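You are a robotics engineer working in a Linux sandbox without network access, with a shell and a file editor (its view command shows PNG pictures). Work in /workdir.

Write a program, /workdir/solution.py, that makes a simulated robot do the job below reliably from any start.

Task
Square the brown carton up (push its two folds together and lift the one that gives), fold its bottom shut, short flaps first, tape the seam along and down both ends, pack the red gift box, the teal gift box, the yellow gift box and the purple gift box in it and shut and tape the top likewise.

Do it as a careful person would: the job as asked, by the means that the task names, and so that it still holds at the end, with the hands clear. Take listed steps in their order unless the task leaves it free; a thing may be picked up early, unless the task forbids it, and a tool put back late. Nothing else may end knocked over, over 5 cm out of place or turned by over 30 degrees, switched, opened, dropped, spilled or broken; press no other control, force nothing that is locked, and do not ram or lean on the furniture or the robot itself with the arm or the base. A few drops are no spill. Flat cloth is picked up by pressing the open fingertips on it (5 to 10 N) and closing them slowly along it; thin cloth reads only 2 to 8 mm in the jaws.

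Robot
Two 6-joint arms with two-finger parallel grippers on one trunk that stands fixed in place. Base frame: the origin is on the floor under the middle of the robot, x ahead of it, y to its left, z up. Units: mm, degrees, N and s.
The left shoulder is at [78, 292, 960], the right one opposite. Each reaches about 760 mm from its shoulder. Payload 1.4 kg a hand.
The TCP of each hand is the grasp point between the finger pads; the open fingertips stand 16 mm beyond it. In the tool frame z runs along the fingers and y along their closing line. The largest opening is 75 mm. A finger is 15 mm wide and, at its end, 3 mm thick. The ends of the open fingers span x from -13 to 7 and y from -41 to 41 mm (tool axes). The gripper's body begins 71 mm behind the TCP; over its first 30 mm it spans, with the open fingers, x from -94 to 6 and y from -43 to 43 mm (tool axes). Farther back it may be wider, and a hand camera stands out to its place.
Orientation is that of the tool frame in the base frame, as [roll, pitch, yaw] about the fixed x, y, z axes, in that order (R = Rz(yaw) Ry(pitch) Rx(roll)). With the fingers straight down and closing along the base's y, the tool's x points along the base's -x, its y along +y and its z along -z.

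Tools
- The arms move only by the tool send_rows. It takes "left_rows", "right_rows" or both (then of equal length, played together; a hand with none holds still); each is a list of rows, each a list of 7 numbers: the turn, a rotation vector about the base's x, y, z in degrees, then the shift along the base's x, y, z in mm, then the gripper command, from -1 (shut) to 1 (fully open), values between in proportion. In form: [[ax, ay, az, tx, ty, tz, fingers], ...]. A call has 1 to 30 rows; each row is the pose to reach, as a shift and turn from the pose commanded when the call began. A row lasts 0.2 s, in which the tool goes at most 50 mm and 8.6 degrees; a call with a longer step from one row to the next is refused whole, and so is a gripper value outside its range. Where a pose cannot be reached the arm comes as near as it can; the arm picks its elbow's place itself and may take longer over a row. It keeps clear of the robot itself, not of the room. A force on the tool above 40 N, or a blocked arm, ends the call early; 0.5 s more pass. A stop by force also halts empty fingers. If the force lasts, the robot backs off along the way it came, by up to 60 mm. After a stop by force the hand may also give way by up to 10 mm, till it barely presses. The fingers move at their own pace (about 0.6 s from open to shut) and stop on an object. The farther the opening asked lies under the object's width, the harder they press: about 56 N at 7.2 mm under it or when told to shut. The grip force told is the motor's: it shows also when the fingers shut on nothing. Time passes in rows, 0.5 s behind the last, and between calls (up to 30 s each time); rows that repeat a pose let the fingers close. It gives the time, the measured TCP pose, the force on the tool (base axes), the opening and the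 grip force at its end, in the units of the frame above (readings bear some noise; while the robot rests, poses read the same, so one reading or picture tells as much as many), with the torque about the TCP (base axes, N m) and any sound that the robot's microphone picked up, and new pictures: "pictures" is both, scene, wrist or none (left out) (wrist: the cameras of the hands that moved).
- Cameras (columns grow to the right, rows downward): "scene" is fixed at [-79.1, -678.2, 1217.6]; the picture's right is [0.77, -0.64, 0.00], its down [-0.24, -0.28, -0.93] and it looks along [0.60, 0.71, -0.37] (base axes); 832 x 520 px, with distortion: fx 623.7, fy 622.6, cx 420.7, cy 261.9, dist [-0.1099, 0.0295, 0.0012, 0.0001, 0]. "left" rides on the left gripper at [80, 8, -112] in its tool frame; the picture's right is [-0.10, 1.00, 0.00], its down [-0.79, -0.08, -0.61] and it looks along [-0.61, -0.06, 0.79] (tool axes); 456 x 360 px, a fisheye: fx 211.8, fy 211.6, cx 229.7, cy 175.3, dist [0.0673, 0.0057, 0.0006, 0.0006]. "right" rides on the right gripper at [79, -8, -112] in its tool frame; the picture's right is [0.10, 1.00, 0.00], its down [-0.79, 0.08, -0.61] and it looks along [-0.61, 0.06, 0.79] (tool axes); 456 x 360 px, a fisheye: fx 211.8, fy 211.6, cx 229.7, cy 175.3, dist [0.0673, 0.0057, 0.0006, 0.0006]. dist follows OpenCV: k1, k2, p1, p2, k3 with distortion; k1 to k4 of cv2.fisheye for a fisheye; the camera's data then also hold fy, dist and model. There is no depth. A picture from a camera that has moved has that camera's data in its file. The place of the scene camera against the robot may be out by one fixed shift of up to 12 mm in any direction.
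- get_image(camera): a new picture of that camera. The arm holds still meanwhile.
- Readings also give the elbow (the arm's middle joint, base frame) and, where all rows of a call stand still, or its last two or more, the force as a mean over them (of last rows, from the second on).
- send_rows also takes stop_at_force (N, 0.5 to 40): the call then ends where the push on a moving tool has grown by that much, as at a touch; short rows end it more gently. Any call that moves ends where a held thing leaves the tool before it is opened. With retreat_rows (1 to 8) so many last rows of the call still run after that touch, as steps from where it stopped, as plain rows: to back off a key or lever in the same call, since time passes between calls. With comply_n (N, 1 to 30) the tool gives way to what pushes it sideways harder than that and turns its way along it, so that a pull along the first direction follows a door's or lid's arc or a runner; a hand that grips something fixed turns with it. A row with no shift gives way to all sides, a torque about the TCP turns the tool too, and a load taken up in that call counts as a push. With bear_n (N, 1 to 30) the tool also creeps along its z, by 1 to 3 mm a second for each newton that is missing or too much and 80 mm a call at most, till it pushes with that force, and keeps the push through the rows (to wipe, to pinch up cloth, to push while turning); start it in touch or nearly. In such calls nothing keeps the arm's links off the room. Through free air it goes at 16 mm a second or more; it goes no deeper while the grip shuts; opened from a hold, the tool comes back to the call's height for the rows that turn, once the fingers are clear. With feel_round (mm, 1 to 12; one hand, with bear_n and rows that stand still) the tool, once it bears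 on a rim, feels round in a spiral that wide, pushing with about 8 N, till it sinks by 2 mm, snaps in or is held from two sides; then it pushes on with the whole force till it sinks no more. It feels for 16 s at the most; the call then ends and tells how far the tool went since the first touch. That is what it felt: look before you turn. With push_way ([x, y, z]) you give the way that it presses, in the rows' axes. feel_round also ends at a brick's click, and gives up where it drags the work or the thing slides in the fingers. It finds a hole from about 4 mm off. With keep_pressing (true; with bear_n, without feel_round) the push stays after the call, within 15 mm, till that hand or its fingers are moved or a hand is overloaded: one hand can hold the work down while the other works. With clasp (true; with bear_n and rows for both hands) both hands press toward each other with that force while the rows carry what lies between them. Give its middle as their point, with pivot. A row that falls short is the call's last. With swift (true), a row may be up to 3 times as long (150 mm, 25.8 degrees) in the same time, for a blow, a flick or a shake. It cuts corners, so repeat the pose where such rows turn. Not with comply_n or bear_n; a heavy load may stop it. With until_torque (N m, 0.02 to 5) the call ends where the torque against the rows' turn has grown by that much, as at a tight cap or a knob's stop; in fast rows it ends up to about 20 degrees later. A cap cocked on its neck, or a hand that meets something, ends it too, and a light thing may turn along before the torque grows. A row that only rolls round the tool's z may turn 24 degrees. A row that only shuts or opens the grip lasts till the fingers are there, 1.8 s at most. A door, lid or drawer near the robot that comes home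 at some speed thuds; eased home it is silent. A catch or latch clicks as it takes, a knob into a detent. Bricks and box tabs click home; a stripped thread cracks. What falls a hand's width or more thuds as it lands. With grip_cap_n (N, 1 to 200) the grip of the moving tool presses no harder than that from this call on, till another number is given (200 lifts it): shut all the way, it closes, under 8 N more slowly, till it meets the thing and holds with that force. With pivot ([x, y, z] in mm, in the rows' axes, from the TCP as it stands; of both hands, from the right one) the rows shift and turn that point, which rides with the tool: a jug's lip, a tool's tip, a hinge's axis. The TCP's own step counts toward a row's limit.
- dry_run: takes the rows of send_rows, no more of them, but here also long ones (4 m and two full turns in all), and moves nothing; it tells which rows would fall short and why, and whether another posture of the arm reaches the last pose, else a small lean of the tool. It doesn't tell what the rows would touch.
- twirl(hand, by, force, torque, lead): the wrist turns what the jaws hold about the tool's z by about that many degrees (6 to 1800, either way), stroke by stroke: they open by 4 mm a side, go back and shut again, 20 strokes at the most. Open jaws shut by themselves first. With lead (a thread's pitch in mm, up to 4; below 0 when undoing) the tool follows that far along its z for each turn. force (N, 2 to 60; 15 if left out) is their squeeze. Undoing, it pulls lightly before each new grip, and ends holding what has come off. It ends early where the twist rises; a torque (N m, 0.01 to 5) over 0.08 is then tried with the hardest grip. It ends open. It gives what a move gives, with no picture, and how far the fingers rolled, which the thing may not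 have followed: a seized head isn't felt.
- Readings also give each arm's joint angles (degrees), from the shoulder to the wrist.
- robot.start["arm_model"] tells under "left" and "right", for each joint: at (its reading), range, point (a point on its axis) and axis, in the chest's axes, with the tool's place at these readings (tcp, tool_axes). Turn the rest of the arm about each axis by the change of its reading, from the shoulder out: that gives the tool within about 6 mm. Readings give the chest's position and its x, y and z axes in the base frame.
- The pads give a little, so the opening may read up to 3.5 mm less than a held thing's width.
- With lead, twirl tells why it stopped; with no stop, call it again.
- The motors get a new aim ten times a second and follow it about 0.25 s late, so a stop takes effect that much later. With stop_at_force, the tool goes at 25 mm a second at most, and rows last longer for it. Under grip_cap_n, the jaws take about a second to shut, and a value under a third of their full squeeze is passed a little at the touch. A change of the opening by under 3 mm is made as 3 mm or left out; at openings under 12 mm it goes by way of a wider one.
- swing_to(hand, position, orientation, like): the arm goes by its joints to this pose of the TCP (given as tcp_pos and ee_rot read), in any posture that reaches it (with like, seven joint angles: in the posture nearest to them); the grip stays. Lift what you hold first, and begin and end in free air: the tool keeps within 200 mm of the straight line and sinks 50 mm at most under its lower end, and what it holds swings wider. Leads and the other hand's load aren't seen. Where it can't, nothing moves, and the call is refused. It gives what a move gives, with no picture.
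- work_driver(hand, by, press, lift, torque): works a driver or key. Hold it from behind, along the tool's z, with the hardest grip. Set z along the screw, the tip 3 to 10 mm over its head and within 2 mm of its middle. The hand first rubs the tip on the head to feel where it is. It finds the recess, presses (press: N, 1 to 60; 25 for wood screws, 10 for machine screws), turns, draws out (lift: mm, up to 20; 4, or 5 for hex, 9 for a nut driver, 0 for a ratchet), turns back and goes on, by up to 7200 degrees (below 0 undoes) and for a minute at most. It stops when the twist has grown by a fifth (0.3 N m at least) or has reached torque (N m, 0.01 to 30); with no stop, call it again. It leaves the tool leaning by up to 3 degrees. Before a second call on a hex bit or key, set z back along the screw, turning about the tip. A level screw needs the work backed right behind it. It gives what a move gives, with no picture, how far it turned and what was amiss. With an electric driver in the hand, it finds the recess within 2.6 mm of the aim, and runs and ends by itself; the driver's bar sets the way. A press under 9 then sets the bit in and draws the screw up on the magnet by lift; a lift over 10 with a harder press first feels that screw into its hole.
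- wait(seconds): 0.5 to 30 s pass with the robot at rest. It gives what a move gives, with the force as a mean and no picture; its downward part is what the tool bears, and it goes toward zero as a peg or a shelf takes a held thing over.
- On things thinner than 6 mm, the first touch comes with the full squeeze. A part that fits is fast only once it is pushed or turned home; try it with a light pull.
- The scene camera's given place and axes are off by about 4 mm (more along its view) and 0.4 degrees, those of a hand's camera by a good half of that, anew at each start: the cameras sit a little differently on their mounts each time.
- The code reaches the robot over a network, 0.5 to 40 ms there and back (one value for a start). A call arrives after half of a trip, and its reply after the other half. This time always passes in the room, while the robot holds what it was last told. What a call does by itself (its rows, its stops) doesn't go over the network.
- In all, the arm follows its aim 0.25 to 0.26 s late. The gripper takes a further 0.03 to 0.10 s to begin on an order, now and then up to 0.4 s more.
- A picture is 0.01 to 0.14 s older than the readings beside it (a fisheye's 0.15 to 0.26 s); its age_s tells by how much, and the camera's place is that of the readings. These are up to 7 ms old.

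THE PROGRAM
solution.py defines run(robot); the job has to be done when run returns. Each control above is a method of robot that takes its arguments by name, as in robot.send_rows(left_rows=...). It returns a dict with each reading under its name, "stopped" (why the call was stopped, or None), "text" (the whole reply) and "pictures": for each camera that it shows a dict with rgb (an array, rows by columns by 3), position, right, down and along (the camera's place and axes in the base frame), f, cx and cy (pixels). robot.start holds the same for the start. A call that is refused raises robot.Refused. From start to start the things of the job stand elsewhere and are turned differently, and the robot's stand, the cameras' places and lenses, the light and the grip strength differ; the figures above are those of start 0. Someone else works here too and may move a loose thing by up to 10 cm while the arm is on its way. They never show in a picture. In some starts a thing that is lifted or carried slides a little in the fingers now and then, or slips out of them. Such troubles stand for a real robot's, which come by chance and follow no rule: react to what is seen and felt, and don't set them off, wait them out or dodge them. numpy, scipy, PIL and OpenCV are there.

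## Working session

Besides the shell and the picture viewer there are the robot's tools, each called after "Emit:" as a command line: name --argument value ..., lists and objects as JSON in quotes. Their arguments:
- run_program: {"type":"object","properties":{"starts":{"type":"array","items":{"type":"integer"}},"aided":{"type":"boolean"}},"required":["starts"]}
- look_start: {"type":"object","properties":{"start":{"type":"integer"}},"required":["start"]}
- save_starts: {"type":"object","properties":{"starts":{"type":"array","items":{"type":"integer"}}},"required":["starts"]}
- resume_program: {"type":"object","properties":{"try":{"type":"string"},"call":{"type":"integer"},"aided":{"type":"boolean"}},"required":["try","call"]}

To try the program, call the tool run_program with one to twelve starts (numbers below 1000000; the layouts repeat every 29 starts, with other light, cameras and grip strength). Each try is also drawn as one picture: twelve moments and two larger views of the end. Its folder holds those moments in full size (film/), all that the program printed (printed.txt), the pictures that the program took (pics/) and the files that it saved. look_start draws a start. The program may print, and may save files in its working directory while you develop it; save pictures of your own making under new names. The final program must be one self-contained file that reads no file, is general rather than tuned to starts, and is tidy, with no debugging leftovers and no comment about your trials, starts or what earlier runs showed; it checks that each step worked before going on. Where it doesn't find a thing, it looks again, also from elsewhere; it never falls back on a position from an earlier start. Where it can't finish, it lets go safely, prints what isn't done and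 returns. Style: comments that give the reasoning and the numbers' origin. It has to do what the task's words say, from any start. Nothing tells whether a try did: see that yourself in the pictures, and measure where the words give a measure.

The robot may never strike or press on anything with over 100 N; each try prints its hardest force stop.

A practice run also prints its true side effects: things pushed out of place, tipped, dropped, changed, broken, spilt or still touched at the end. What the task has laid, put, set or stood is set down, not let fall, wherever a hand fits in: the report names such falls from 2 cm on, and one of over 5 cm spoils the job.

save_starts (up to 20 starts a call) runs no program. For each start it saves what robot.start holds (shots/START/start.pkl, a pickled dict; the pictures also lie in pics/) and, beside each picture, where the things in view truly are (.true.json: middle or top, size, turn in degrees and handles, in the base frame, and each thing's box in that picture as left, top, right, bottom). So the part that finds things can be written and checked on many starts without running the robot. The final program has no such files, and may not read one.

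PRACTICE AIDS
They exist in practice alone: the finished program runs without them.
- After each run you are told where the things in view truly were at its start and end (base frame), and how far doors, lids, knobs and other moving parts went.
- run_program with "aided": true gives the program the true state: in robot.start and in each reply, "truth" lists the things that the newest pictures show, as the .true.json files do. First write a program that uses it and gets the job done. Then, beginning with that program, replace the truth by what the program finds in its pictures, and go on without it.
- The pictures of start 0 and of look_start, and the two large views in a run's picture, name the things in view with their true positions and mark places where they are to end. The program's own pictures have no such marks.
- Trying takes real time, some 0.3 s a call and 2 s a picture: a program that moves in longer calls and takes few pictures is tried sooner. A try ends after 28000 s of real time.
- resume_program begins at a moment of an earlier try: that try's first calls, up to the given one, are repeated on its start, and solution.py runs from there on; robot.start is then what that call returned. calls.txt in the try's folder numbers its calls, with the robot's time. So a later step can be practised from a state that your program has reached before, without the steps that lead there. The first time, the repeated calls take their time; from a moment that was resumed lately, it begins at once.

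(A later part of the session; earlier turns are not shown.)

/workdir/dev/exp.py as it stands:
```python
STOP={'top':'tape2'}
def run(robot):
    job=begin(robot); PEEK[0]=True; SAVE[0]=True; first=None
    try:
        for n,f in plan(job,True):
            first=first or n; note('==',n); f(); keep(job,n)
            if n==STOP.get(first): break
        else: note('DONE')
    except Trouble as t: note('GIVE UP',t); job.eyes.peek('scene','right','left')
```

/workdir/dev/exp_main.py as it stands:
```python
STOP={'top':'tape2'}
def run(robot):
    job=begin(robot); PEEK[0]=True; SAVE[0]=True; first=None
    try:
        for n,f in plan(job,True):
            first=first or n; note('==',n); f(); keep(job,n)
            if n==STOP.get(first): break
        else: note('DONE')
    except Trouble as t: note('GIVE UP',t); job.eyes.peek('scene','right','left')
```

```bash
cd /workdir; cat src/d_vision.py; cat dev/build.py
```

```text
# ---------------------------------------------------------------- pictures

# Colours, with the grey table as white: ranges of the hue (degrees in the plane of log R/G and
# log B/G), of the distance from grey in that plane, and of the brightness over the table's.
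COLOURS = {"brown": ((-72, -42), (0.26, 1.5), (0.1, 3)), "tape": ((-72, -48), (0.75, 2.5), (0.1, 3)),
           "red": ((-32, 8), (0.4, 9), (0.1, 3)), "teal": ((155, 205), (0.5, 9), (0.1, 3)),
           "yellow": ((-92, -72), (0.95, 9), (0.2, 3)), "purple": ((32, 80), (0.5, 9), (0.1, 3)),
           "hub": ((-56, 8), (0.4, 9), (0.03, 3)),  # red even in the shade, against the roll of tape
           "white": ((-200, 300), (-1, 0.14), (1.13, 3)), "grey": ((-200, 300), (-1, 0.11), (0.55, 1.2))}


def within(value, low, high, soft):
    return np.clip(np.minimum(value - low, high - value) / soft + 0.5, 0, 1)


def sample(image, uv):
    """The image at pixel places (..., 2); 0 outside it."""
    values = cv2.remap(image, uv.reshape(len(uv), -1, 2).astype(np.float32), None, cv2.INTER_LINEAR)
    return values.reshape(uv.shape[:-1] + image.shape[2:])


def to_pixels(lens, P):
    """Pixel places of points in the camera's frame."""
    k, r = lens["dist"], np.hypot(P[..., 0], P[..., 1]) + 1e-9
    if lens["model"] == "fisheye":
        t = np.minimum(np.arctan2(r, P[..., 2]), 1.7)
        t2 = t * t
        xy = P[..., :2] * (t * (1 + t2 * (k[0] + t2 * (k[1] + t2 * (k[2] + t2 * k[3])))) / r)[..., None]
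    else:
        depth = np.maximum(P[..., 2], r / 1.5)  # the polynomial holds only inside the picture
        x, y, r2 = P[..., 0] / depth, P[..., 1] / depth, (r / depth) ** 2
        grow = 1 + r2 * (k[0] + r2 * (k[1] + r2 * k[4])) + 2 * (k[2] * y + k[3] * x)
        xy = np.stack([x * grow + k[3] * r2, y * grow + k[2] * r2], -1)
    return xy * [lens["f"], lens["fy"]] + [lens["cx"], lens["cy"]]


def coarse_rays(lens):
    """The ray of every fourth pixel."""
    rows, columns = lens["rgb"].shape[:2]
    uv = np.stack(np.meshgrid(np.arange(1.5, columns, 4), np.arange(1.5, rows, 4)), -1)
    w = np.zeros_like(uv)
    for _ in range(12):  # w: the ray's direction round the axis, times its angle from it
        t = norm(w)[..., None]
        rays = np.concatenate([w * np.sinc(t / np.pi), np.cos(t)], -1)
        w += 0.7 * (uv - to_pixels(lens, rays)) / lens["f"]
    return rays


def told_pose(picture):
    axes = np.array([picture["right"], picture["down"], picture["along"]]).T
    return np.array(picture["position"], float), Rotation.from_matrix(axes).as_matrix()


TABLE_SPOTS = np.array([(x, y, TABLE) for x in range(450, 800, 12) for y in range(-600, 380, 12)])


class Camera:
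    """A camera that is fixed, or rides on an arm. `error` is its turn and shift on its mount."""

    def __init__(self, picture, arm=None, tool=(ZERO, np.eye(3))):
        position, axes = told_pose(picture)
        self.position, self.axes = (position - tool[0]) @ tool[1], tool[1].T @ axes
        self.arm, self.rays, self.table = arm, coarse_rays(picture), None
        self.error = Guess(np.zeros(6), np.repeat([0.25, 2] if arm else [0.4, 6], 3))

    def guesses(self):
        return [self.error] + ([self.arm.mounting, self.arm.offset] if self.arm else [])


class View:
    """A picture, and where its camera truly was.

    `joints` are the arm's angles without their offsets, and `balls` the robot's body. `stray` is
    the turn and shift of the hand that the arm's model leaves unexplained."""

    def __init__(self, camera, picture, joints, balls):
        self.camera, self.lens, self.joints, self.colours = camera, picture, joints, {}
        self.stray = Guess(np.zeros(6), np.repeat([0.2, 1.5] if camera.arm else [0, 0], 3))
        self.aim()
        self.mask(balls)
        self.balance()

    def aim(self):
        camera, stray, error = self.camera, self.stray.value, self.camera.error.value
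        p, R = camera.arm.forward(self.joints + camera.arm.offset.value) if camera.arm else (ZERO, np.eye(3))
        self.tcp, R = p + stray[3:], turn(stray[:3]) @ R
        self.position, self.axes = self.tcp + R @ (camera.position + error[3:]), R @ camera.axes @ turn(error[:3])

    def slopes(self, guess):
        """The camera's turn (radians) and shift per unit of each of the guess's numbers."""
        position, axes, rows = self.position, self.axes, []
        for step in 0.1 * np.eye(len(guess.value)):
            guess.value += step
            self.aim()
            guess.value -= step
            rows.append(np.r_[np.radians(rotvec(self.axes @ axes.T)), self.position - position] / 0.1)
        self.aim()
        return np.array(rows)

    def project(self, P):
        return to_pixels(self.lens, (P - self.position) @ self.axes)

    def mask(self, balls):
        """Marks as usable what the robot doesn't hide."""
        rays, offsets = self.camera.rays, (balls[:, :3] - self.position) @ self.axes
        apart = norm(offsets) > balls[:, 3] + 12  # all but the camera's own
        offsets, radii = offsets[apart], balls[apart, 3]
        hidden = (rays @ unit(offsets).T > np.sqrt(1 - (radii / norm(offsets)) ** 2)).any(-1) | (rays[..., 2] < cosd(60))
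        free = cv2.erode((~hidden).astype(np.float32), np.ones((3, 3)))
        self.usable = cv2.resize(free, self.lens["rgb"].shape[1::-1])

    def balance(self):
        """Takes out the colour cast, which a camera's first picture of the table shows."""
        image = cv2.GaussianBlur(self.lens["rgb"].astype(np.float32), (0, 0), 0.7)
        if self.camera.table is None:
            uv = self.project(TABLE_SPOTS)
            seen = sample(image, uv)
            pale = (sample(self.usable, uv) > 0.5) & (np.ptp(seen, axis=1) < 0.3 * seen.mean(1)) & (seen.mean(1) > 60)
            self.camera.table = np.median(seen[pale] if pale.sum() > 30 else image.reshape(-1, 3), 0)
        self.image = image / self.camera.table
        red, green, blue = np.log(np.moveaxis(self.image, -1, 0) + 0.05)
        self.hue = wrap(np.degrees(np.arctan2(blue - green, red - green)) - 60) + 60
        self.chroma, self.brightness = np.hypot(red - green, blue - green), self.image.mean(-1)
        self.glare = np.clip((image.max(-1) - 242) / 10, 0, 1)  # overexposure pales a colour and shifts its hue

    def colour(self, name):
        """How well each pixel has this colour, from 0 to 1."""
        if name not in self.colours:
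            (first, last), (palest, deepest), brightness = COLOURS[name]
            self.colours[name] = (within(self.hue, first - 25 * self.glare, last + 10 * self.glare, 6) * within(self.brightness, *brightness, 0.08)
                                  * within(self.chroma, palest * (1 - 0.7 * self.glare), deepest, 0.08))
        return self.colours[name]

    def contrast(self, name, inside, outside):
        """By how much the points inside have this colour more than those outside, summed over the last axis."""
        a, b = self.project(inside), self.project(outside)
        return ((sample(self.colour(name), a) - sample(self.colour(name), b)) * sample(self.usable, a) * sample(self.usable, b)).sum(-1)


def hits(origin, rays, blocks):
    """How far each ray goes until it meets one of the blocks."""
    nearest = np.full(len(rays), np.inf)
    for block in blocks:
        start, step = (origin - block.centre) @ block.axes, 1 / (rays @ block.axes + 1e-12)
        middle, half = -start * step, block.half * np.abs(step)
        enter, leave = (middle - half).max(1), (middle + half).min(1)
        nearest = np.minimum(nearest, np.where((enter < leave) & (leave > 0), enter, np.inf))
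    return nearest


def outline(view, blocks, others):
    """Points on the blocks' silhouette that the others leave in view: their block, place in it, and outward normal."""
    index, local, direction = [], [], []
    for k, block in enumerate(blocks):
        eye = (view.position - block.centre) @ block.axes
        for i, j, m in ((0, 1, 2), (1, 2, 0), (2, 0, 1)):
            count = int(min(block.half[i] / 4, 12 + block.half[i] / 20))
            for a, b in ((1, 1), (1, -1), (-1, 1), (-1, -1)):
                if count and (a * eye[j] > block.half[j]) != (b * eye[m] > block.half[m]):  # one face shows, the other doesn't
                    points = np.empty((count, 3))
                    points[:, i], points[:, j], points[:, m] = (2 * np.arange(count) + 1) / count - 1, a, b
                    index += [k] * count
                    local.append(points)
                    direction += [block.axes[:, i]] * count
    index, local = np.array(index), np.vstack(local)
    rays = placed(blocks, index, local) - view.position
    normals = unit(np.cross(rays, direction))
    normals *= np.sign((normals * (placed(blocks, index, local) - placed(blocks, index, 0 * local))).sum(1))[:, None]
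    pixel = normals / view.lens["f"]
    keep = np.ones(len(index), bool)
    for out in (0.3, 3):
        keep &= np.isinf(hits(view.position, unit(rays) + out * pixel, blocks))
    keep &= np.isfinite(hits(view.position, unit(rays) - 3 * pixel, blocks))
    for out in (-3, 3):
        keep &= hits(view.position, unit(rays) + out * pixel, others) > norm(rays) - 12
    return index[keep], local[keep], np.array(direction)[keep], normals[keep]


def placed(blocks, index, local):
    centres, axes = np.array([b.centre for b in blocks]), np.array([b.axes * b.half for b in blocks])
    return centres[index] + np.einsum("nij,nj->ni", axes[index], local)


Edges = namedtuple("Edges", "view thing index local found normal sought")


def find_edges(view, thing, blocks, others, reach):
    """Seeks the thing's outline within `reach` pixels of where its blocks are."""
    index, local, direction, outward = outline(view, blocks, others)
    if not len(index):
        return None
    points = placed(blocks, index, local)
    uv = view.project(points)
    normal = unit(view.project(points + direction) - uv)[:, ::-1] * [1, -1]
    normal *= np.sign((normal * (view.project(points + outward) - uv)).sum(1))[:, None]
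    steps = np.arange(-reach - 3, reach + 3.1, 0.5)
    line = uv[:, None] + normal[:, None] * steps[:, None]
    rgb, colour, usable = (sample(image, line) for image in (view.image, view.colour(thing.colour), view.usable))
    contrast = norm(rgb[:, 8:-4] - rgb[:, 4:-8]) / (0.4 + rgb[:, 6:-6].mean(-1))
    strength = contrast * np.maximum(colour[:, :-12], colour[:, 2:-10]) * (1 - 0.6 * colour[:, 12:]) * usable[:, :-12] * usable[:, 12:]
    rows, k = np.arange(len(uv)), (strength * np.exp(-0.5 * (steps[6:-6] / reach) ** 2))[:, 1:-1].argmax(1) + 1
    for _ in range(2):  # up to the contrast's own peak
        k = np.clip(k + np.argmax([contrast[rows, k + d] for d in (-1, 0, 1)], 0) - 1, 1, contrast.shape[1] - 2)
    before, peak, after = (contrast[rows, k + d] for d in (-1, 0, 1))
    offset = steps[k + 6] + 0.25 * (after - before) / np.maximum(2 * peak - before - after, 1e-6)
    sought = usable[:, len(steps) // 2 - 5:len(steps) // 2 + 6].min(1) > 0.5
    good = sought & (strength[rows, k] > 0.04) & (peak >= np.maximum(before, after))
    return Edges(view, thing, index[good], local[good], (uv + normal * offset[:, None])[good], normal[good], sought.sum())


class Thing:
    """Something to be fitted to pictures: shape(*pose) gives its blocks; a pose starts with x, y and yaw."""

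    def __init__(self, shape, colour, pose, spread=(15, 15, 10)):
        self.shape, self.colour, self.pose = shape, colour, Guess(pose, spread)
        self.sought = self.seen = self.fit = 0  # points of the outline in view, those found, and their share

    def blocks(self):
        return self.shape(*self.pose.value)

    def found(self):
        return self.fit > 0.4 and self.seen > 12


def rim(view, blocks, count=60):
    """At most so many points of the silhouette, and their outward normals."""
    index, local, _, normals = outline(view, blocks, ())
    some = np.unique(np.linspace(0, len(index), count, endpoint=False).astype(int))[:len(index)]
    return placed(blocks, index[some], local[some]), normals[some]


def search(views, thing, span, turns, step):
    """Puts the thing where its colour ends best along its outline, within `span` (x, y) of where it is."""
    x, y, yaw, *rest = thing.pose.value
    shifts = np.array([(a, b, 0) for a in np.arange(-span[0], span[0] + 1, step) for b in np.arange(-span[1], span[1] + 1, step)], np.float32)
    scores = np.zeros((len(turns), len(shifts)))
    for score, by in zip(scores, turns):
        blocks = thing.shape(x, y, yaw + by, *rest)
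        for view in views:
            points, normals = rim(view, blocks, 40)
            if len(points):
                score += view.contrast(thing.colour, *(shifts[:, None] + np.float32(points + side * step * normals) for side in (-0.8, 0.8)))
    i, j = np.unravel_index(scores.argmax(), scores.shape)
    thing.pose.value[:3] = thing.pose.mean[:3] = x + shifts[j, 0], y + shifts[j, 1], yaw + turns[i]
    note('search', thing.colour, thing.pose.value[:3], scores.max() / len(views))  # DEV


def align(view, things, doubt):
    """Finds, by random tries, the stray that makes a picture from an uncalibrated hand match the things."""
    rng, best = np.random.default_rng(0), np.zeros(6)
    rims = [(t.colour, *rim(view, t.blocks(), 100)) for t in things]
    for depth, share in ((14, 1), (8, 0.4), (4, 0.2)):
        tries = best + rng.normal(0, doubt * share * np.repeat([3.5, 8], 3), (2000, 6))
        moved = lambda P: (P - view.tcp - tries[:, None, 3:]) @ turn(tries[:, :3]) + view.tcp
        score = sum(view.contrast(colour, moved(P - depth * n), moved(P + depth * n)) for colour, P, n in rims)
        best = tries[np.argmax(score - (tries ** 2 @ np.repeat([0.04, 0.01], 3)))]
    view.stray.value += best
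    view.aim()


def refine(views, things, free, others=(), reaches=(10, 6, 3, 3)):
    """Fits the things' outlines to the pictures by changing the guesses in `free`, in robust Gauss-Newton steps."""
    ends = np.cumsum([0] + [len(g.value) for g in free])
    columns = {g: slice(a, b) for g, a, b in zip(free, ends, ends[1:])}
    spread = np.concatenate([[], *(g.spread for g in free)])

    def misses(e, P):
        return ((e.view.project(P) - e.found) * e.normal).sum(1)

    for reach in reaches:
        blocks = {t: t.blocks() for t in things}
        moved = {t: [t.shape(*(t.pose.value + step)) for step in 0.1 * np.eye(len(t.pose.value))] for t in things if t.pose in columns}
        edges, miss, slopes = [], [np.zeros(0)], [np.zeros((0, ends[-1]))]
        for view in views:
            twists = {g: view.slopes(g) for g in (view.stray, *view.camera.guesses()) if g in columns}
            for t in things:
                e = find_edges(view, t, blocks[t], [*others, *(b for u in things if u is not t for b in blocks[u])], reach)
                if e is None:
                    continue
                P = placed(blocks[t], e.index, e.local)
                gradient = np.array([misses(e, P + a / 2) - misses(e, P - a / 2) for a in np.eye(3)]).T
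                rows = np.zeros((len(P), ends[-1]))
                if t in moved:
                    rows[:, columns[t.pose]] = np.array([((placed(b, e.index, e.local) - P) * gradient).sum(1) for b in moved[t]]).T / 0.1
                for g, twist in twists.items():
                    rows[:, columns[g]] = -np.c_[np.cross(P - view.position, gradient), gradient] @ twist.T
                edges, miss, slopes = edges + [e], miss + [misses(e, P)], slopes + [rows * spread]
        miss, slopes, step = np.concatenate(miss), np.vstack(slopes), np.zeros(ends[-1])
        drift = np.concatenate([[], *(g.value - g.mean for g in free)]) / np.maximum(spread, 1e-9)
        for scale in np.geomspace(reach / 2, max(reach / 8, 0.6), 8):
            # Neighbouring points err together, so each counts as if it were a pixel and a half off.
            weighted = slopes.T / (1 + ((miss + slopes @ step) / scale) ** 2) / 1.5 ** 2
            step = -np.linalg.solve(weighted @ slopes + np.eye(len(step)), weighted @ miss + drift)
        for g in free:
            g.value += (step * spread)[columns[g]]
        for view in views:
            view.aim()
    for t in things:
        mine, blocks = [e for e in edges if e.thing is t], t.blocks()
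        t.seen = sum((np.abs(misses(e, placed(blocks, e.index, e.local))) < 1.5).sum() for e in mine)
        t.sought = sum(e.sought for e in mine)
        t.fit = t.seen / max(t.sought, 1)
    LAST[:] = views, things, edges, np.median(np.abs(miss + slopes @ step)) if len(miss) else 9  # DEV
"build.py [final|dev] : concatenates src/*.py (and dev/harness.py + dev/exp.py) into solution.py"
import sys,glob,re
mode=sys.argv[1] if len(sys.argv)>1 else 'dev'
src='\n\n'.join(open(f).read() for f in sorted(glob.glob('/workdir/src/[a-z]_*.py')))
if mode=='final':
    src='\n'.join(l for l in src.split('\n') if not l.rstrip().endswith('# DEV'))
    open('/workdir/solution.py','w').write(src)
else:
    open('/workdir/dev/lib.py','w').write("import os\nos.environ['OMP_NUM_THREADS']=os.environ['OPENBLAS_NUM_THREADS']='1'\n"+src+'\n\n'+open('/workdir/dev/harness.py').read())
    open('/workdir/solution.py','w').write(open('/workdir/dev/lib.py').read()+'\n\n'+open('/workdir/dev/exp.py').read())
```

```bash
cd /workdir; cp dev/exp_main.py dev/exp.py; python3 dev/build.py; cd dev; rm -rf snap/*; (python3 all.py 2 & python3 all.py 18; wait) 2>&1 | tail
```

```text
18 [986s cpu57] tape:gap9
2 [961s cpu60] long:ol1-7 top:ol1-16
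```

```bash
cd /workdir/dev; cat all.py; cat fake.py | head -80
```

```text
"all.py layouts [v]: offline run of the whole plan"
import sys; sys.path.insert(0,'/workdir/dev')
from fake import *
def one(i,seed=0,verbose=False):
    job,r=make(i,seed,verbose=verbose); out=[]; t0=time.process_time()
    for name,f in plan(job):
        r.low={}
        if verbose: print('==',name)
        try: f()
        except Trouble as t: out.append(f'**{name}: {t}'); break
        bad={k:v for k,v in r.low.items() if v<{'m':1,'c':-99,'o':0,'b':0,'g':10}[k[0]] and not(k[0]=='b' and name in('short','long','top','long2','toplong')) and not(name[:3] in('tap','pac','hom') and k[2:] in('0','3','4') and v>-14)}
        if verbose: print('   ',r.low,round(r.t))
        if bad: out.append(name+':'+','.join(f'{k}{v}' for k,v in bad.items()))
    return f'{i} [{r.t:.0f}s cpu{time.process_time()-t0:.0f}] '+' '.join(out)
if __name__=='__main__':
    a=sys.argv[1]; L=range(29) if a=='all' else eval('['+a+']'); seed=int(os.environ.get('SEED',0))
    if len(sys.argv)>2: print(one(L[0],seed,True))
    else:
        from multiprocessing import Pool; from functools import partial
        with Pool(int(os.environ.get('N',2))) as p:
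            for s in p.imap(partial(one,seed=seed),L): print(s,flush=True)
"kinematic stand-in for the robot and the eyes: checks reach and clearances without the simulator"
import sys,os,pickle,time; sys.path.insert(0,'/workdir/dev')
import lib; from lib import *
lib.FAKE=True; lib._out=sys.stdout
LAY=pickle.load(open('/workdir/dev/layouts.pkl','rb'))
START=pickle.load(open('/workdir/shots/0/start.pkl','rb'))
class F:
    class Refused(Exception): pass
    def __init__(s):
        s.start=START; s.r=dict(s.start); s.r['stopped']=None; s.t=0; s.job=None; s.low={}; s.calls=0
        s.p={h:(np.array(s.start[h+'_tcp_pos']),Rotation.from_euler('xyz',s.start[h+'_ee_rot'],degrees=True).as_matrix()) for h in SIDE}
    def mark(s,k,v): s.low[k]=min(s.low.get(k,99),round(float(v)))
    def send_rows(s,left_rows=None,right_rows=None,**k):
        r=dict(s.r); s.t+=.2*len(left_rows or right_rows)+.5; r['clock']=s.t; s.calls+=1
        assert not(left_rows and right_rows) or len(left_rows)==len(right_rows)
        for h,rows in (('left',left_rows),('right',right_rows)):
            if rows:
                last=s.p[h]
                for w in rows:
                    p,R=s.p[h][0]+w[3:6],turn(w[:3])@s.p[h][1]
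                    if norm(p-last[0])>50 or norm(rotvec(R@last[1].T))>8.6: print('ROW LONG',h,norm(p-last[0]),norm(rotvec(R@last[1].T)))
                    last=p,R
                s.p[h]=(p,R); r[h+'_opening']=max((w[6]+1)*37.5,s.gripped(h))
        a=s.job.arms
        for h in SIDE:   # pretend that the world pushes back exactly
            w=a.way[h]; q=TOLD[h].inverse(*s.p[h])[0]; q0,m=a.solve(h,w); lag=np.degrees(a.torque(h,q0,w.point,w.force)/STIFFNESS)
            tw=np.radians(lag)@a[h].jacobian(q0,ZERO); lag/=max(1,norm(tw[:3])*1000/MAX_LAG[0],np.degrees(norm(tw[3:]))/MAX_LAG[1]); p,R=TOLD[h].forward(q-lag)
            r[h+'_tcp_pos']=list(p); r[h+'_ee_rot']=list(Rotation.from_matrix(R).as_euler('xyz',degrees=True))
            if (left_rows,right_rows)[h=='right']: s.mark('m'+h[0],m); s.mark('c'+h[0],min((a.sent[h]-LOW).min(),(HIGH-a.sent[h]).min()))
        r['heard']='rip snap'; s.r=r; return r
    def gripped(s,h):
        f=sys._getframe()
        while f:
            if f.f_code.co_name in WIDTH: s.__dict__['w'+h]=WIDTH[f.f_code.co_name]; break
            f=f.f_back
        else:
            if not s.job.arms.held[h].width: s.__dict__['w'+h]=0
        return s.__dict__.get('w'+h,0)
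    def wait(s,seconds): s.t+=seconds; s.r=dict(s.r,clock=s.t); return s.r
    def swing_to(s,**k): return s.r
WIDTH={'roll_in':3.5,'stand_up':3.5,'pull_square':3.5,'pick':52,'grip_gun':22}
def watch(a):
    job=lib.JOB[0]; r=a.robot
    if not job or job.box is None: return
    B={h:a.body(h) for h in SIDE}; r.mark('gap',gap(B['left'],B['right']))
    for h,b in B.items():
        c=[clearance(b[FINGERS:],[k]) for k in job.around()]; r.mark('o'+h[0]+(str(np.argmin(c)) if min(c)<2 else ''),min(c))
        r.mark('b'+h[0],clearance(np.delete(b,np.s_[:FINGERS],0)[:23],job.box.blocks())) if job.box.upright else 0
class FakeEyes(Eyes):
    def __init__(s,robot,arms): s.robot,s.arms=robot,arms; s.places,s.boards,s.card,s.edge,s.missing={},{},[],None,set()
    def survey(s):
        L=LAY[s.layout]; s.arms.travel(PARK,ROOM+UNSEEN)
        s.places={n:Place(np.array([*g[:2],ON_BOARD]),g[2]) for n,g in L['gifts'].items()}
        s.boards={'gift':board_block('gift',*L['gb']),'tape':board_block('tape',*L['tb'])}; s.card=card_shape(*L['card']); s.edge=L['edge']
        s.places['gun']=Place(np.array([*L['gun'][:2],ON_BOARD]),L['gun'][2]); return Carton.lying(*L['flat'],FLAT)
    def look(s,g):
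        b=g[0]; p=np.array(b.pose()); p[:3]+=s.rng.normal(0,1,3)*s.noise; return b.posed(*p)
    def sight(s,*a,**k): pass
    def close_look(s,h,name,box): return s.places[name]
    def gun_in_hand(s,grip): return grip
    def band_offset(s,*a): return 0
    def slot_is_empty(s,*a): return False
    def seam_is_bare(s,*a): return 0
    def take(s,*a): pass
    def peek(s,*a): pass
def make(layout,seed=0,noise=(4,4,2),verbose=False):
    lib.Eyes=FakeEyes; r=F(); lib.JOB[0]=None; lib.Arms.log=watch
    job=Job(r); r.job=job; lib.JOB[0]=job; rng=np.random.default_rng(seed*100+layout); job.eyes.layout,job.eyes.rng,job.eyes.noise=layout,rng,np.array(noise)
    for h in SIDE:
        job.arms[h].offset.value[:]=np.clip(rng.normal(0,1,6),-1.5,1.5)*[.5,.5,.5,3.3,1.2,3.3]; job.arms.take_stock(h)
    if not verbose: lib._out=open('/dev/null','w')
    return job,r
```

Emit:
run_program --starts '[263,266,268,269,270,271,274,275,277,279,280,284]' --aided true

```text
start 263: the program ran to its end; ended at 1226 s after 675 calls; force stops 0; side effects: none; picture: runs/101_start263/film.png
truly, at the start (base frame, mm): red gift box middle [536.0, 93.0, 786.0], turned 101.0 degrees; brown carton inside top [454.0, -157.0, 818.0], turned -74.0 degrees; teal gift box middle [521.0, 191.0, 786.0], turned 94.0 degrees; yellow gift box middle [437.0, 78.0, 786.0], turned 96.0 degrees; purple gift box middle [422.0, 177.0, 786.0], turned 103.0 degrees; brown carton left bottom flap middle [406.0, -135.0, 748.0], turned to 0.0 degrees (shut 90.0, open 0.0); brown carton front bottom flap middle [412.0, -170.0, 742.0], turned to 0.0 degrees (shut 90.0, open 0.0); brown carton left wall middle [487.0, -111.0, 748.0], turned to 2.0 degrees (shut 90.0, open 0.0); gift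 board middle [479.0, 135.0, 744.0], turned 98.0 degrees; brown carton back bottom flap middle [454.0, -314.0, 751.0], turned to 0.0 degrees (shut 90.0, open 0.0); brown carton left top flap middle [569.0, -87.0, 748.0], turned to 0.0 degrees (shut 90.0, open 0.0); brown carton front top flap middle [583.0, -120.0, 742.0], turned to 0.0 degrees (shut 90.0, open 0.0); brown carton back wall middle [539.0, -289.0, 751.0], turned to 178.0 degrees (shut 90.0, open 0.0); brown carton right bottom flap middle [467.0, -346.0, 744.0], turned to -0.0 degrees (shut 90.0, open 0.0); brown carton back top flap middle [624.0, -264.0, 751.0], turned to 0.0 degrees (shut 90.0, open 0.0)
truly, at the end (base frame, mm): brown carton middle [555.0, -106.0, 792.0], turned -55.0 degrees; brown carton left top flap middle [452.0, -92.0, 839.0], turned to 90.0 degrees (shut 90.0, open 0.0); brown carton back top flap middle [464.0, -177.0, 843.0], turned to 90.2 degrees (shut 90.0, open 0.0); brown carton left wall middle [429.0, -61.0, 792.0], turned to 88.1 degrees (shut 90.0, open 0.0); brown carton back wall middle [432.0, -199.0, 792.0], turned to 91.9 degrees (shut 90.0, open 0.0); brown carton front top flap middle [524.0, -128.0, 843.0], turned to 90.3 degrees (shut 90.0, open 0.0); brown carton back bottom flap middle [464.0, -177.0, 742.0], turned to 90.0 degrees (shut 90.0, open 0.0); brown carton right top flap middle [535.0, -213.0, 838.0], turned to 92.1 degrees (shut 90.0, open 0.0); gift board middle [479.0, 135.0, 744.0], turned 98.0 degrees; brown carton right wall middle [558.0, -244.0, 792.0], turned to 88.1 degrees (shut 90.0, open 0.0)
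truly, parts that move: brown carton left bottom flap turns from 90 (shut) to 0 (open) degrees: 0 at the start, 0 to 151.4 on the way, 89.7 at the end; brown carton front bottom flap turns from 90 (shut) to 0 (open) degrees: 0 at the start, -0.6 to 90.4 on the way, 90 at the end; brown carton left wall turns from 90 (shut) to 0 (open) degrees: 2 at the start, 2 to 135 on the way, 88.1 at the end; brown carton back bottom flap turns from 90 (shut) to 0 (open) degrees: 0 at the start, -10.8 to 90.3 on the way, 90 at the end; brown carton left top flap turns from 90 (shut) to 0 (open) degrees: 0 at the start, 0 to 101.9 on the way, 90 at the end; brown carton front top flap turns from 90 (shut) to 0 (open) degrees: 0 at the start, -9.5 to 90.3 on the way, 90.3 at the end; brown carton back wall turns from 90 (shut) to 0 (open) degrees: 178 at the start, 45 to 178 on the way, 91.9 at the end; brown carton right bottom flap turns from 90 (shut) to 0 (open) degrees: -0 at the start, -1.3 to 148.2 on the way, 89.7 at the end

start 266: the program ran to its end; ended at 1242 s after 691 calls; force stops 0; side effects: none; picture: runs/101_start266/film.png
truly, at the start (base frame, mm): red gift box middle [473.0, 218.0, 786.0], turned -156.0 degrees; brown carton inside top [422.0, -105.0, 818.0], turned -94.0 degrees; teal gift box middle [380.0, 183.0, 786.0], turned -163.0 degrees; yellow gift box middle [509.0, 125.0, 786.0], turned -161.0 degrees; purple gift box middle [415.0, 89.0, 786.0], turned -154.0 degrees; brown carton front bottom flap middle [378.0, -101.0, 742.0], turned to 0.0 degrees (shut 90.0, open 0.0); brown carton left bottom flap middle [384.0, -67.0, 748.0], turned to 0.0 degrees (shut 90.0, open 0.0); brown carton back bottom flap middle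 [367.0, -251.0, 751.0], turned to 0.0 degrees (shut 90.0, open 0.0); gift board middle [444.0, 154.0, 744.0], turned -159.0 degrees; brown carton left wall middle [469.0, -73.0, 748.0], turned to 2.0 degrees (shut 90.0, open 0.0); brown carton right bottom flap middle [369.0, -286.0, 744.0], turned to -0.0 degrees (shut 90.0, open 0.0); brown carton back wall middle [456.0, -257.0, 751.0], turned to 178.0 degrees (shut 90.0, open 0.0); brown carton right wall middle [453.0, -293.0, 744.0], turned to 2.0 degrees (shut 90.0, open 0.0); brown carton left top flap middle [554.0, -79.0, 748.0], turned to 0.0 degrees (shut 90.0, open 0.0); brown carton front top flap middle [555.0, -114.0, 742.0], turned to 0.0 degrees (shut 90.0, open 0.0); brown carton back top flap middle [544.0, -264.0, 751.0], turned to 0.0 degrees (shut 90.0, open 0.0)
truly, at the end (base frame, mm): brown carton left top flap middle [442.0, -95.0, 839.0], turned to 90.0 degrees (shut 90.0, open 0.0); brown carton back top flap middle [452.0, -178.0, 843.0], turned to 90.2 degrees (shut 90.0, open 0.0); brown carton left wall middle [420.0, -63.0, 792.0], turned to 89.0 degrees (shut 90.0, open 0.0); brown carton back wall middle [420.0, -200.0, 792.0], turned to 91.0 degrees (shut 90.0, open 0.0); brown carton front top flap middle [514.0, -133.0, 843.0], turned to 90.3 degrees (shut 90.0, open 0.0); gift board middle [444.0, 154.0, 744.0], turned -159.0 degrees; brown carton right top flap middle [524.0, -217.0, 839.0], turned to 90.8 degrees (shut 90.0, open 0.0); brown carton back bottom flap middle [452.0, -179.0, 742.0], turned to 90.0 degrees (shut 90.0, open 0.0); brown carton right wall middle [546.0, -248.0, 792.0], turned to 89.0 degrees (shut 90.0, open 0.0)
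truly, parts that move: brown carton front bottom flap turns from 90 (shut) to 0 (open) degrees: 0 at the start, -1 to 90.4 on the way, 90 at the end; brown carton left bottom flap turns from 90 (shut) to 0 (open) degrees: 0 at the start, 0 to 153.2 on the way, 89.7 at the end; brown carton back bottom flap turns from 90 (shut) to 0 (open) degrees: 0 at the start, -15.2 to 90.4 on the way, 90 at the end; brown carton left wall turns from 90 (shut) to 0 (open) degrees: 2 at the start, 2 to 135 on the way, 89 at the end; brown carton right bottom flap turns from 90 (shut) to 0 (open) degrees: -0 at the start, -3.3 to 150 on the way, 89.7 at the end; brown carton back wall turns from 90 (shut) to 0 (open) degrees: 178 at the start, 45 to 178 on the way, 91 at the end; brown carton right wall turns from 90 (shut) to 0 (open) degrees: 2 at the start, 2 to 135 on the way, 89 at the end; brown carton left top flap turns from 90 (shut) to 0 (open) degrees: 0 at the start, 0 to 102.4 on the way, 90 at the end

start 268: the program ran to its end; ended at 1360 s after 740 calls; force stops 0; side effects: none; picture: runs/101_start268/film.png
truly, at the start (base frame, mm): brown carton middle [430.0, -137.0, 742.0], turned -68.0 degrees; red gift box middle [430.0, 165.0, 786.0], turned -82.0 degrees; brown carton inside top [388.0, -154.0, 818.0], turned -68.0 degrees; teal gift box middle [439.0, 66.0, 786.0], turned -89.0 degrees; yellow gift box middle [530.0, 174.0, 786.0], turned -87.0 degrees; purple gift box middle [538.0, 74.0, 786.0], turned -80.0 degrees; brown carton left bottom flap middle [338.0, -136.0, 748.0], turned to 0.0 degrees (shut 90.0, open 0.0); brown carton front bottom flap middle [347.0, -170.0, 742.0], turned to 0.0 degrees (shut 90.0,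 open 0.0); brown carton left wall middle [417.0, -104.0, 748.0], turned to 2.0 degrees (shut 90.0, open 0.0); brown carton left top flap middle [495.0, -73.0, 748.0], turned to 0.0 degrees (shut 90.0, open 0.0); gift board middle [484.0, 120.0, 744.0], turned -85.0 degrees; brown carton front top flap middle [512.0, -104.0, 742.0], turned to 0.0 degrees (shut 90.0, open 0.0); brown carton back bottom flap middle [403.0, -309.0, 751.0], turned to 0.0 degrees (shut 90.0, open 0.0); brown carton back wall middle [486.0, -276.0, 751.0], turned to 178.0 degrees (shut 90.0, open 0.0); brown carton right bottom flap middle [420.0, -340.0, 744.0], turned to -0.0 degrees (shut 90.0, open 0.0); brown carton right wall middle [499.0, -309.0, 744.0], turned to 2.0 degrees (shut 90.0, open 0.0)
truly, at the end (base frame, mm): brown carton middle [541.0, -122.0, 792.0], turned -56.0 degrees; brown carton left top flap middle [437.0, -105.0, 839.0], turned to 90.0 degrees (shut 90.0, open 0.0); brown carton back top flap middle [446.0, -188.0, 843.0], turned to 90.2 degrees (shut 90.0, open 0.0); brown carton left wall middle [415.0, -73.0, 792.0], turned to 89.3 degrees (shut 90.0, open 0.0); brown carton back wall middle [415.0, -210.0, 792.0], turned to 90.7 degrees (shut 90.0, open 0.0); brown carton front top flap middle [509.0, -143.0, 843.0], turned to 90.3 degrees (shut 90.0, open 0.0); brown carton right top flap middle [519.0, -227.0, 838.0], turned to 92.1 degrees (shut 90.0, open 0.0); brown carton back bottom flap middle [446.0, -188.0, 742.0], turned to 90.0 degrees (shut 90.0, open 0.0); gift board middle [484.0, 120.0, 744.0], turned -85.0 degrees; brown carton right wall middle [541.0, -258.0, 792.0], turned to 89.3 degrees (shut 90.0, open 0.0)
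truly, parts that move: brown carton left bottom flap turns from 90 (shut) to 0 (open) degrees: 0 at the start, 0 to 151.3 on the way, 89.7 at the end; brown carton front bottom flap turns from 90 (shut) to 0 (open) degrees: 0 at the start, -1.9 to 90.4 on the way, 90.2 at the end; brown carton left wall turns from 90 (shut) to 0 (open) degrees: 2 at the start, 2 to 135 on the way, 89.3 at the end; brown carton left top flap turns from 90 (shut) to 0 (open) degrees: 0 at the start, 0 to 102.1 on the way, 90 at the end; brown carton front top flap turns from 90 (shut) to 0 (open) degrees: 0 at the start, -14.2 to 90.3 on the way, 90.3 at the end; brown carton back bottom flap turns from 90 (shut) to 0 (open) degrees: 0 at the start, -15.8 to 90.4 on the way, 90 at the end; brown carton back wall turns from 90 (shut) to 0 (open) degrees: 178 at the start, 45 to 178 on the way, 90.7 at the end; brown carton right bottom flap turns from 90 (shut) to 0 (open) degrees: -0 at the start, -1.5 to 151.1 on the way, 89.7 at the end
Trouble: not where it was: red

start 269: the program ran to its end; ended at 1243 s after 676 calls; force stops 0; side effects: none; picture: runs/101_start269/film.png
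truly, at the start (base frame, mm): red gift box middle [580.0, 102.0, 786.0], turned 105.0 degrees; brown carton inside top [441.0, -111.0, 818.0], turned -108.0 degrees; teal gift box middle [559.0, 200.0, 786.0], turned 98.0 degrees; yellow gift box middle [482.0, 81.0, 786.0], turned 100.0 degrees; purple gift box middle [461.0, 179.0, 786.0], turned 107.0 degrees; brown carton front bottom flap middle [399.0, -97.0, 742.0], turned to 0.0 degrees (shut 90.0, open 0.0); brown carton back bottom flap middle [353.0, -240.0, 751.0], turned to 0.0 degrees (shut 90.0, open 0.0); brown carton left bottom flap middle [413.0, -65.0, 748.0], turned to 0.0 degrees (shut 90.0, open 0.0); gift board middle [521.0, 140.0, 744.0], turned 102.0 degrees; brown carton left wall middle [494.0, -91.0, 748.0], turned to 2.0 degrees (shut 90.0, open 0.0); brown carton back wall middle [437.0, -267.0, 751.0], turned to 178.0 degrees (shut 90.0, open 0.0); brown carton left top flap middle [575.0, -117.0, 748.0], turned to 0.0 degrees (shut 90.0, open 0.0); brown carton front top flap middle [568.0, -152.0, 742.0], turned to 0.0 degrees (shut 90.0, open 0.0); brown carton back top flap middle [522.0, -294.0, 751.0], turned to 0.0 degrees (shut 90.0, open 0.0)
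truly, at the end (base frame, mm): brown carton middle [546.0, -113.0, 792.0], turned -55.0 degrees; brown carton left top flap middle [441.0, -98.0, 839.0], turned to 90.0 degrees (shut 90.0, open 0.0); brown carton back top flap middle [453.0, -182.0, 843.0], turned to 90.2 degrees (shut 90.0, open 0.0); brown carton left wall middle [419.0, -68.0, 792.0], turned to 89.4 degrees (shut 90.0, open 0.0); brown carton back wall middle [422.0, -204.0, 792.0], turned to 90.6 degrees (shut 90.0, open 0.0); brown carton front top flap middle [515.0, -136.0, 843.0], turned to 90.3 degrees (shut 90.0, open 0.0); brown carton right top flap middle [526.0, -219.0, 837.0], turned to 92.5 degrees (shut 90.0, open 0.0); gift board middle [521.0, 140.0, 744.0], turned 102.0 degrees; brown carton right wall middle [549.0, -250.0, 792.0], turned to 89.4 degrees (shut 90.0, open 0.0)
truly, parts that move: brown carton front bottom flap turns from 90 (shut) to 0 (open) degrees: 0 at the start, -0.8 to 90.4 on the way, 90 at the end; brown carton back bottom flap turns from 90 (shut) to 0 (open) degrees: 0 at the start, -12.2 to 90.4 on the way, 90 at the end; brown carton left bottom flap turns from 90 (shut) to 0 (open) degrees: 0 at the start, 0 to 152.5 on the way, 89.7 at the end; brown carton left wall turns from 90 (shut) to 0 (open) degrees: 2 at the start, 2 to 135 on the way, 89.4 at the end; brown carton back wall turns from 90 (shut) to 0 (open) degrees: 178 at the start, 45 to 178 on the way, 90.6 at the end; brown carton left top flap turns from 90 (shut) to 0 (open) degrees: 0 at the start, 0 to 102.2 on the way, 90 at the end; brown carton front top flap turns from 90 (shut) to 0 (open) degrees: 0 at the start, -11.1 to 90.3 on the way, 90.3 at the end; brown carton back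 top flap turns from 90 (shut) to 0 (open) degrees: 0 at the start, 0 to 90.3 on the way, 90.2 at the end

start 270: the program did not end by itself; ended at 995 s after 567 calls; force stops 0; side effects: none; picture: runs/101_start270/film.png
truly, at the start (base frame, mm): red gift box middle [551.0, 212.0, 786.0], turned 168.0 degrees; brown carton inside top [461.0, -203.0, 818.0], turned -90.0 degrees; teal gift box middle [454.0, 237.0, 786.0], turned 161.0 degrees; yellow gift box middle [526.0, 115.0, 786.0], turned 163.0 degrees; purple gift box middle [429.0, 140.0, 786.0], turned 170.0 degrees; brown carton left bottom flap middle [420.0, -168.0, 748.0], turned to 0.0 degrees (shut 90.0, open 0.0); brown carton front bottom flap middle [416.0, -204.0, 742.0], turned to 0.0 degrees (shut 90.0, open 0.0); brown carton left wall middle [505.0, -168.0, 748.0], turned to 2.0 degrees (shut 90.0, open 0.0); gift board middle [490.0, 176.0, 744.0], turned 165.0 degrees; brown carton back bottom flap middle [417.0, -353.0, 751.0], turned to 0.0 degrees (shut 90.0, open 0.0); brown carton left top flap middle [590.0, -167.0, 748.0], turned to 0.0 degrees (shut 90.0, open 0.0); brown carton back wall middle [506.0, -353.0, 751.0], turned to 178.0 degrees (shut 90.0, open 0.0); brown carton front top flap middle [594.0, -202.0, 742.0], turned to 0.0 degrees (shut 90.0, open 0.0)
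truly, at the end (base frame, mm): brown carton middle [548.0, -106.0, 792.0], turned -56.0 degrees; red gift box middle [484.0, -64.0, 785.0], turned -146.0 degrees; teal gift box middle [520.0, -122.0, 782.0], turned 124.0 degrees; yellow gift box middle [412.0, -109.0, 785.0], turned -56.0 degrees; purple gift box middle [454.0, -171.0, 782.0], turned 34.0 degrees; brown carton left top flap middle [423.0, -59.0, 877.0], turned to 1.3 degrees (shut 90.0, open 0.0); brown carton back top flap middle [426.0, -193.0, 881.0], turned to 6.0 degrees (shut 90.0, open 0.0); brown carton left wall middle [422.0, -58.0, 792.0], turned to 88.5 degrees (shut 90.0, open 0.0); brown carton back wall middle [422.0, -195.0, 792.0], turned to 91.5 degrees (shut 90.0, open 0.0); brown carton front top flap middle [547.0, -106.0, 881.0], turned to 0.5 degrees (shut 90.0, open 0.0); brown carton left bottom flap middle [444.0, -89.0, 746.0], turned to 89.9 degrees (shut 90.0, open 0.0); brown carton back bottom flap middle [454.0, -174.0, 742.0], turned to 90.1 degrees (shut 90.0, open 0.0); brown carton right top flap middle [547.0, -243.0, 877.0], turned to 1.3 degrees (shut 90.0, open 0.0); gift board middle [490.0, 176.0, 744.0], turned 165.0 degrees; brown carton front bottom flap middle [516.0, -128.0, 742.0], turned to 90.2 degrees (shut 90.0, open 0.0); brown carton right wall middle [547.0, -243.0, 792.0], turned to 88.5 degrees (shut 90.0, open 0.0)
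truly, parts that move: brown carton left bottom flap turns from 90 (shut) to 0 (open) degrees: 0 at the start, 0 to 156.3 on the way, 89.9 at the end; brown carton front bottom flap turns from 90 (shut) to 0 (open) degrees: 0 at the start, -1.2 to 90.4 on the way, 90.2 at the end; brown carton left wall turns from 90 (shut) to 0 (open) degrees: 2 at the start, 2 to 135 on the way, 88.5 at the end; brown carton back bottom flap turns from 90 (shut) to 0 (open) degrees: 0 at the start, -11.2 to 90.4 on the way, 90.1 at the end; brown carton left top flap turns from 90 (shut) to 0 (open) degrees: 0 at the start, 0 to 1.5 on the way, 1.3 at the end; brown carton back wall turns from 90 (shut) to 0 (open) degrees: 178 at the start, 45 to 178 on the way, 91.5 at the end; brown carton front top flap turns from 90 (shut) to 0 (open) degrees: 0 at the start, -9.6 to 12.2 on the way, 0.5 at the end; brown carton back top flap turns from 90 (shut) to 0 (open) degrees: 0 at the start, -0.3 to 18.8 on the way, 6 at the end

start 271: the program ran to its end; ended at 1445 s after 799 calls; force stops 0; side effects: none; picture: runs/101_start271/film.png
truly, at the start (base frame, mm): red gift box middle [470.0, 170.0, 786.0], turned -87.0 degrees; brown carton inside top [457.0, -114.0, 818.0], turned -85.0 degrees; teal gift box middle [470.0, 70.0, 786.0], turned -94.0 degrees; yellow gift box middle [570.0, 170.0, 786.0], turned -92.0 degrees; purple gift box middle [570.0, 70.0, 786.0], turned -85.0 degrees; brown carton left bottom flap middle [413.0, -83.0, 748.0], turned to 0.0 degrees (shut 90.0, open 0.0); brown carton front bottom flap middle [413.0, -119.0, 742.0], turned to 0.1 degrees (shut 90.0, open 0.0); brown carton left wall middle [498.0, -75.0,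 748.0], turned to 2.0 degrees (shut 90.0, open 0.0); gift board middle [520.0, 120.0, 744.0], turned -90.0 degrees; brown carton back bottom flap middle [426.0, -268.0, 751.0], turned to 0.0 degrees (shut 90.0, open 0.0); brown carton right bottom flap middle [433.0, -302.0, 744.0], turned to -0.0 degrees (shut 90.0, open 0.0); brown carton back wall middle [515.0, -260.0, 751.0], turned to 178.0 degrees (shut 90.0, open 0.0); brown carton left top flap middle [582.0, -68.0, 748.0], turned to 0.0 degrees (shut 90.0, open 0.0); brown carton front top flap middle [589.0, -102.0, 742.0], turned to 0.1 degrees (shut 90.0, open 0.0); brown carton right wall middle [518.0, -295.0, 744.0], turned to 2.0 degrees (shut 90.0, open 0.0)
truly, at the end (base frame, mm): brown carton middle [543.0, -121.0, 792.0], turned -55.0 degrees; brown carton left top flap middle [439.0, -106.0, 839.0], turned to 90.0 degrees (shut 90.0, open 0.0); brown carton back top flap middle [451.0, -191.0, 843.0], turned to 90.2 degrees (shut 90.0, open 0.0); brown carton left wall middle [417.0, -75.0, 792.0], turned to 88.6 degrees (shut 90.0, open 0.0); brown carton back wall middle [419.0, -213.0, 792.0], turned to 91.4 degrees (shut 90.0, open 0.0); brown carton front top flap middle [512.0, -143.0, 843.0], turned to 90.3 degrees (shut 90.0, open 0.0); brown carton right top flap middle [523.0, -228.0, 839.0], turned to 90.5 degrees (shut 90.0, open 0.0); brown carton back bottom flap middle [451.0, -191.0, 742.0], turned to 90.0 degrees (shut 90.0, open 0.0); brown carton right wall middle [546.0, -258.0, 792.0], turned to 88.6 degrees (shut 90.0, open 0.0); gift board middle [520.0, 120.0, 744.0], turned -90.0 degrees
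truly, parts that move: brown carton left bottom flap turns from 90 (shut) to 0 (open) degrees: 0 at the start, 0 to 153.1 on the way, 89.7 at the end; brown carton front bottom flap turns from 90 (shut) to 0 (open) degrees: 0.1 at the start, -0.7 to 90.4 on the way, 90.3 at the end; brown carton left wall turns from 90 (shut) to 0 (open) degrees: 2 at the start, 2 to 135 on the way, 88.6 at the end; brown carton back bottom flap turns from 90 (shut) to 0 (open) degrees: 0 at the start, -14.2 to 90.4 on the way, 90 at the end; brown carton right bottom flap turns from 90 (shut) to 0 (open) degrees: -0 at the start, -3.8 to 151.6 on the way, 89.7 at the end; brown carton back wall turns from 90 (shut) to 0 (open) degrees: 178 at the start, 45 to 178 on the way, 91.4 at the end; brown carton left top flap turns from 90 (shut) to 0 (open) degrees: 0 at the start, -0.2 to 102.3 on the way, 90 at the end; brown carton front top flap turns from 90 (shut) to 0 (open) degrees: 0.1 at the start, -12.7 to 90.3 on the way, 90.3 at the end
Trouble: not where it was: yellow
Trouble: the gun has slid in the fingers
Trouble: something is in the right hand's way

start 274: the program ran to its end; ended at 1255 s after 676 calls; force stops 0; side effects: none; picture: runs/101_start274/film.png
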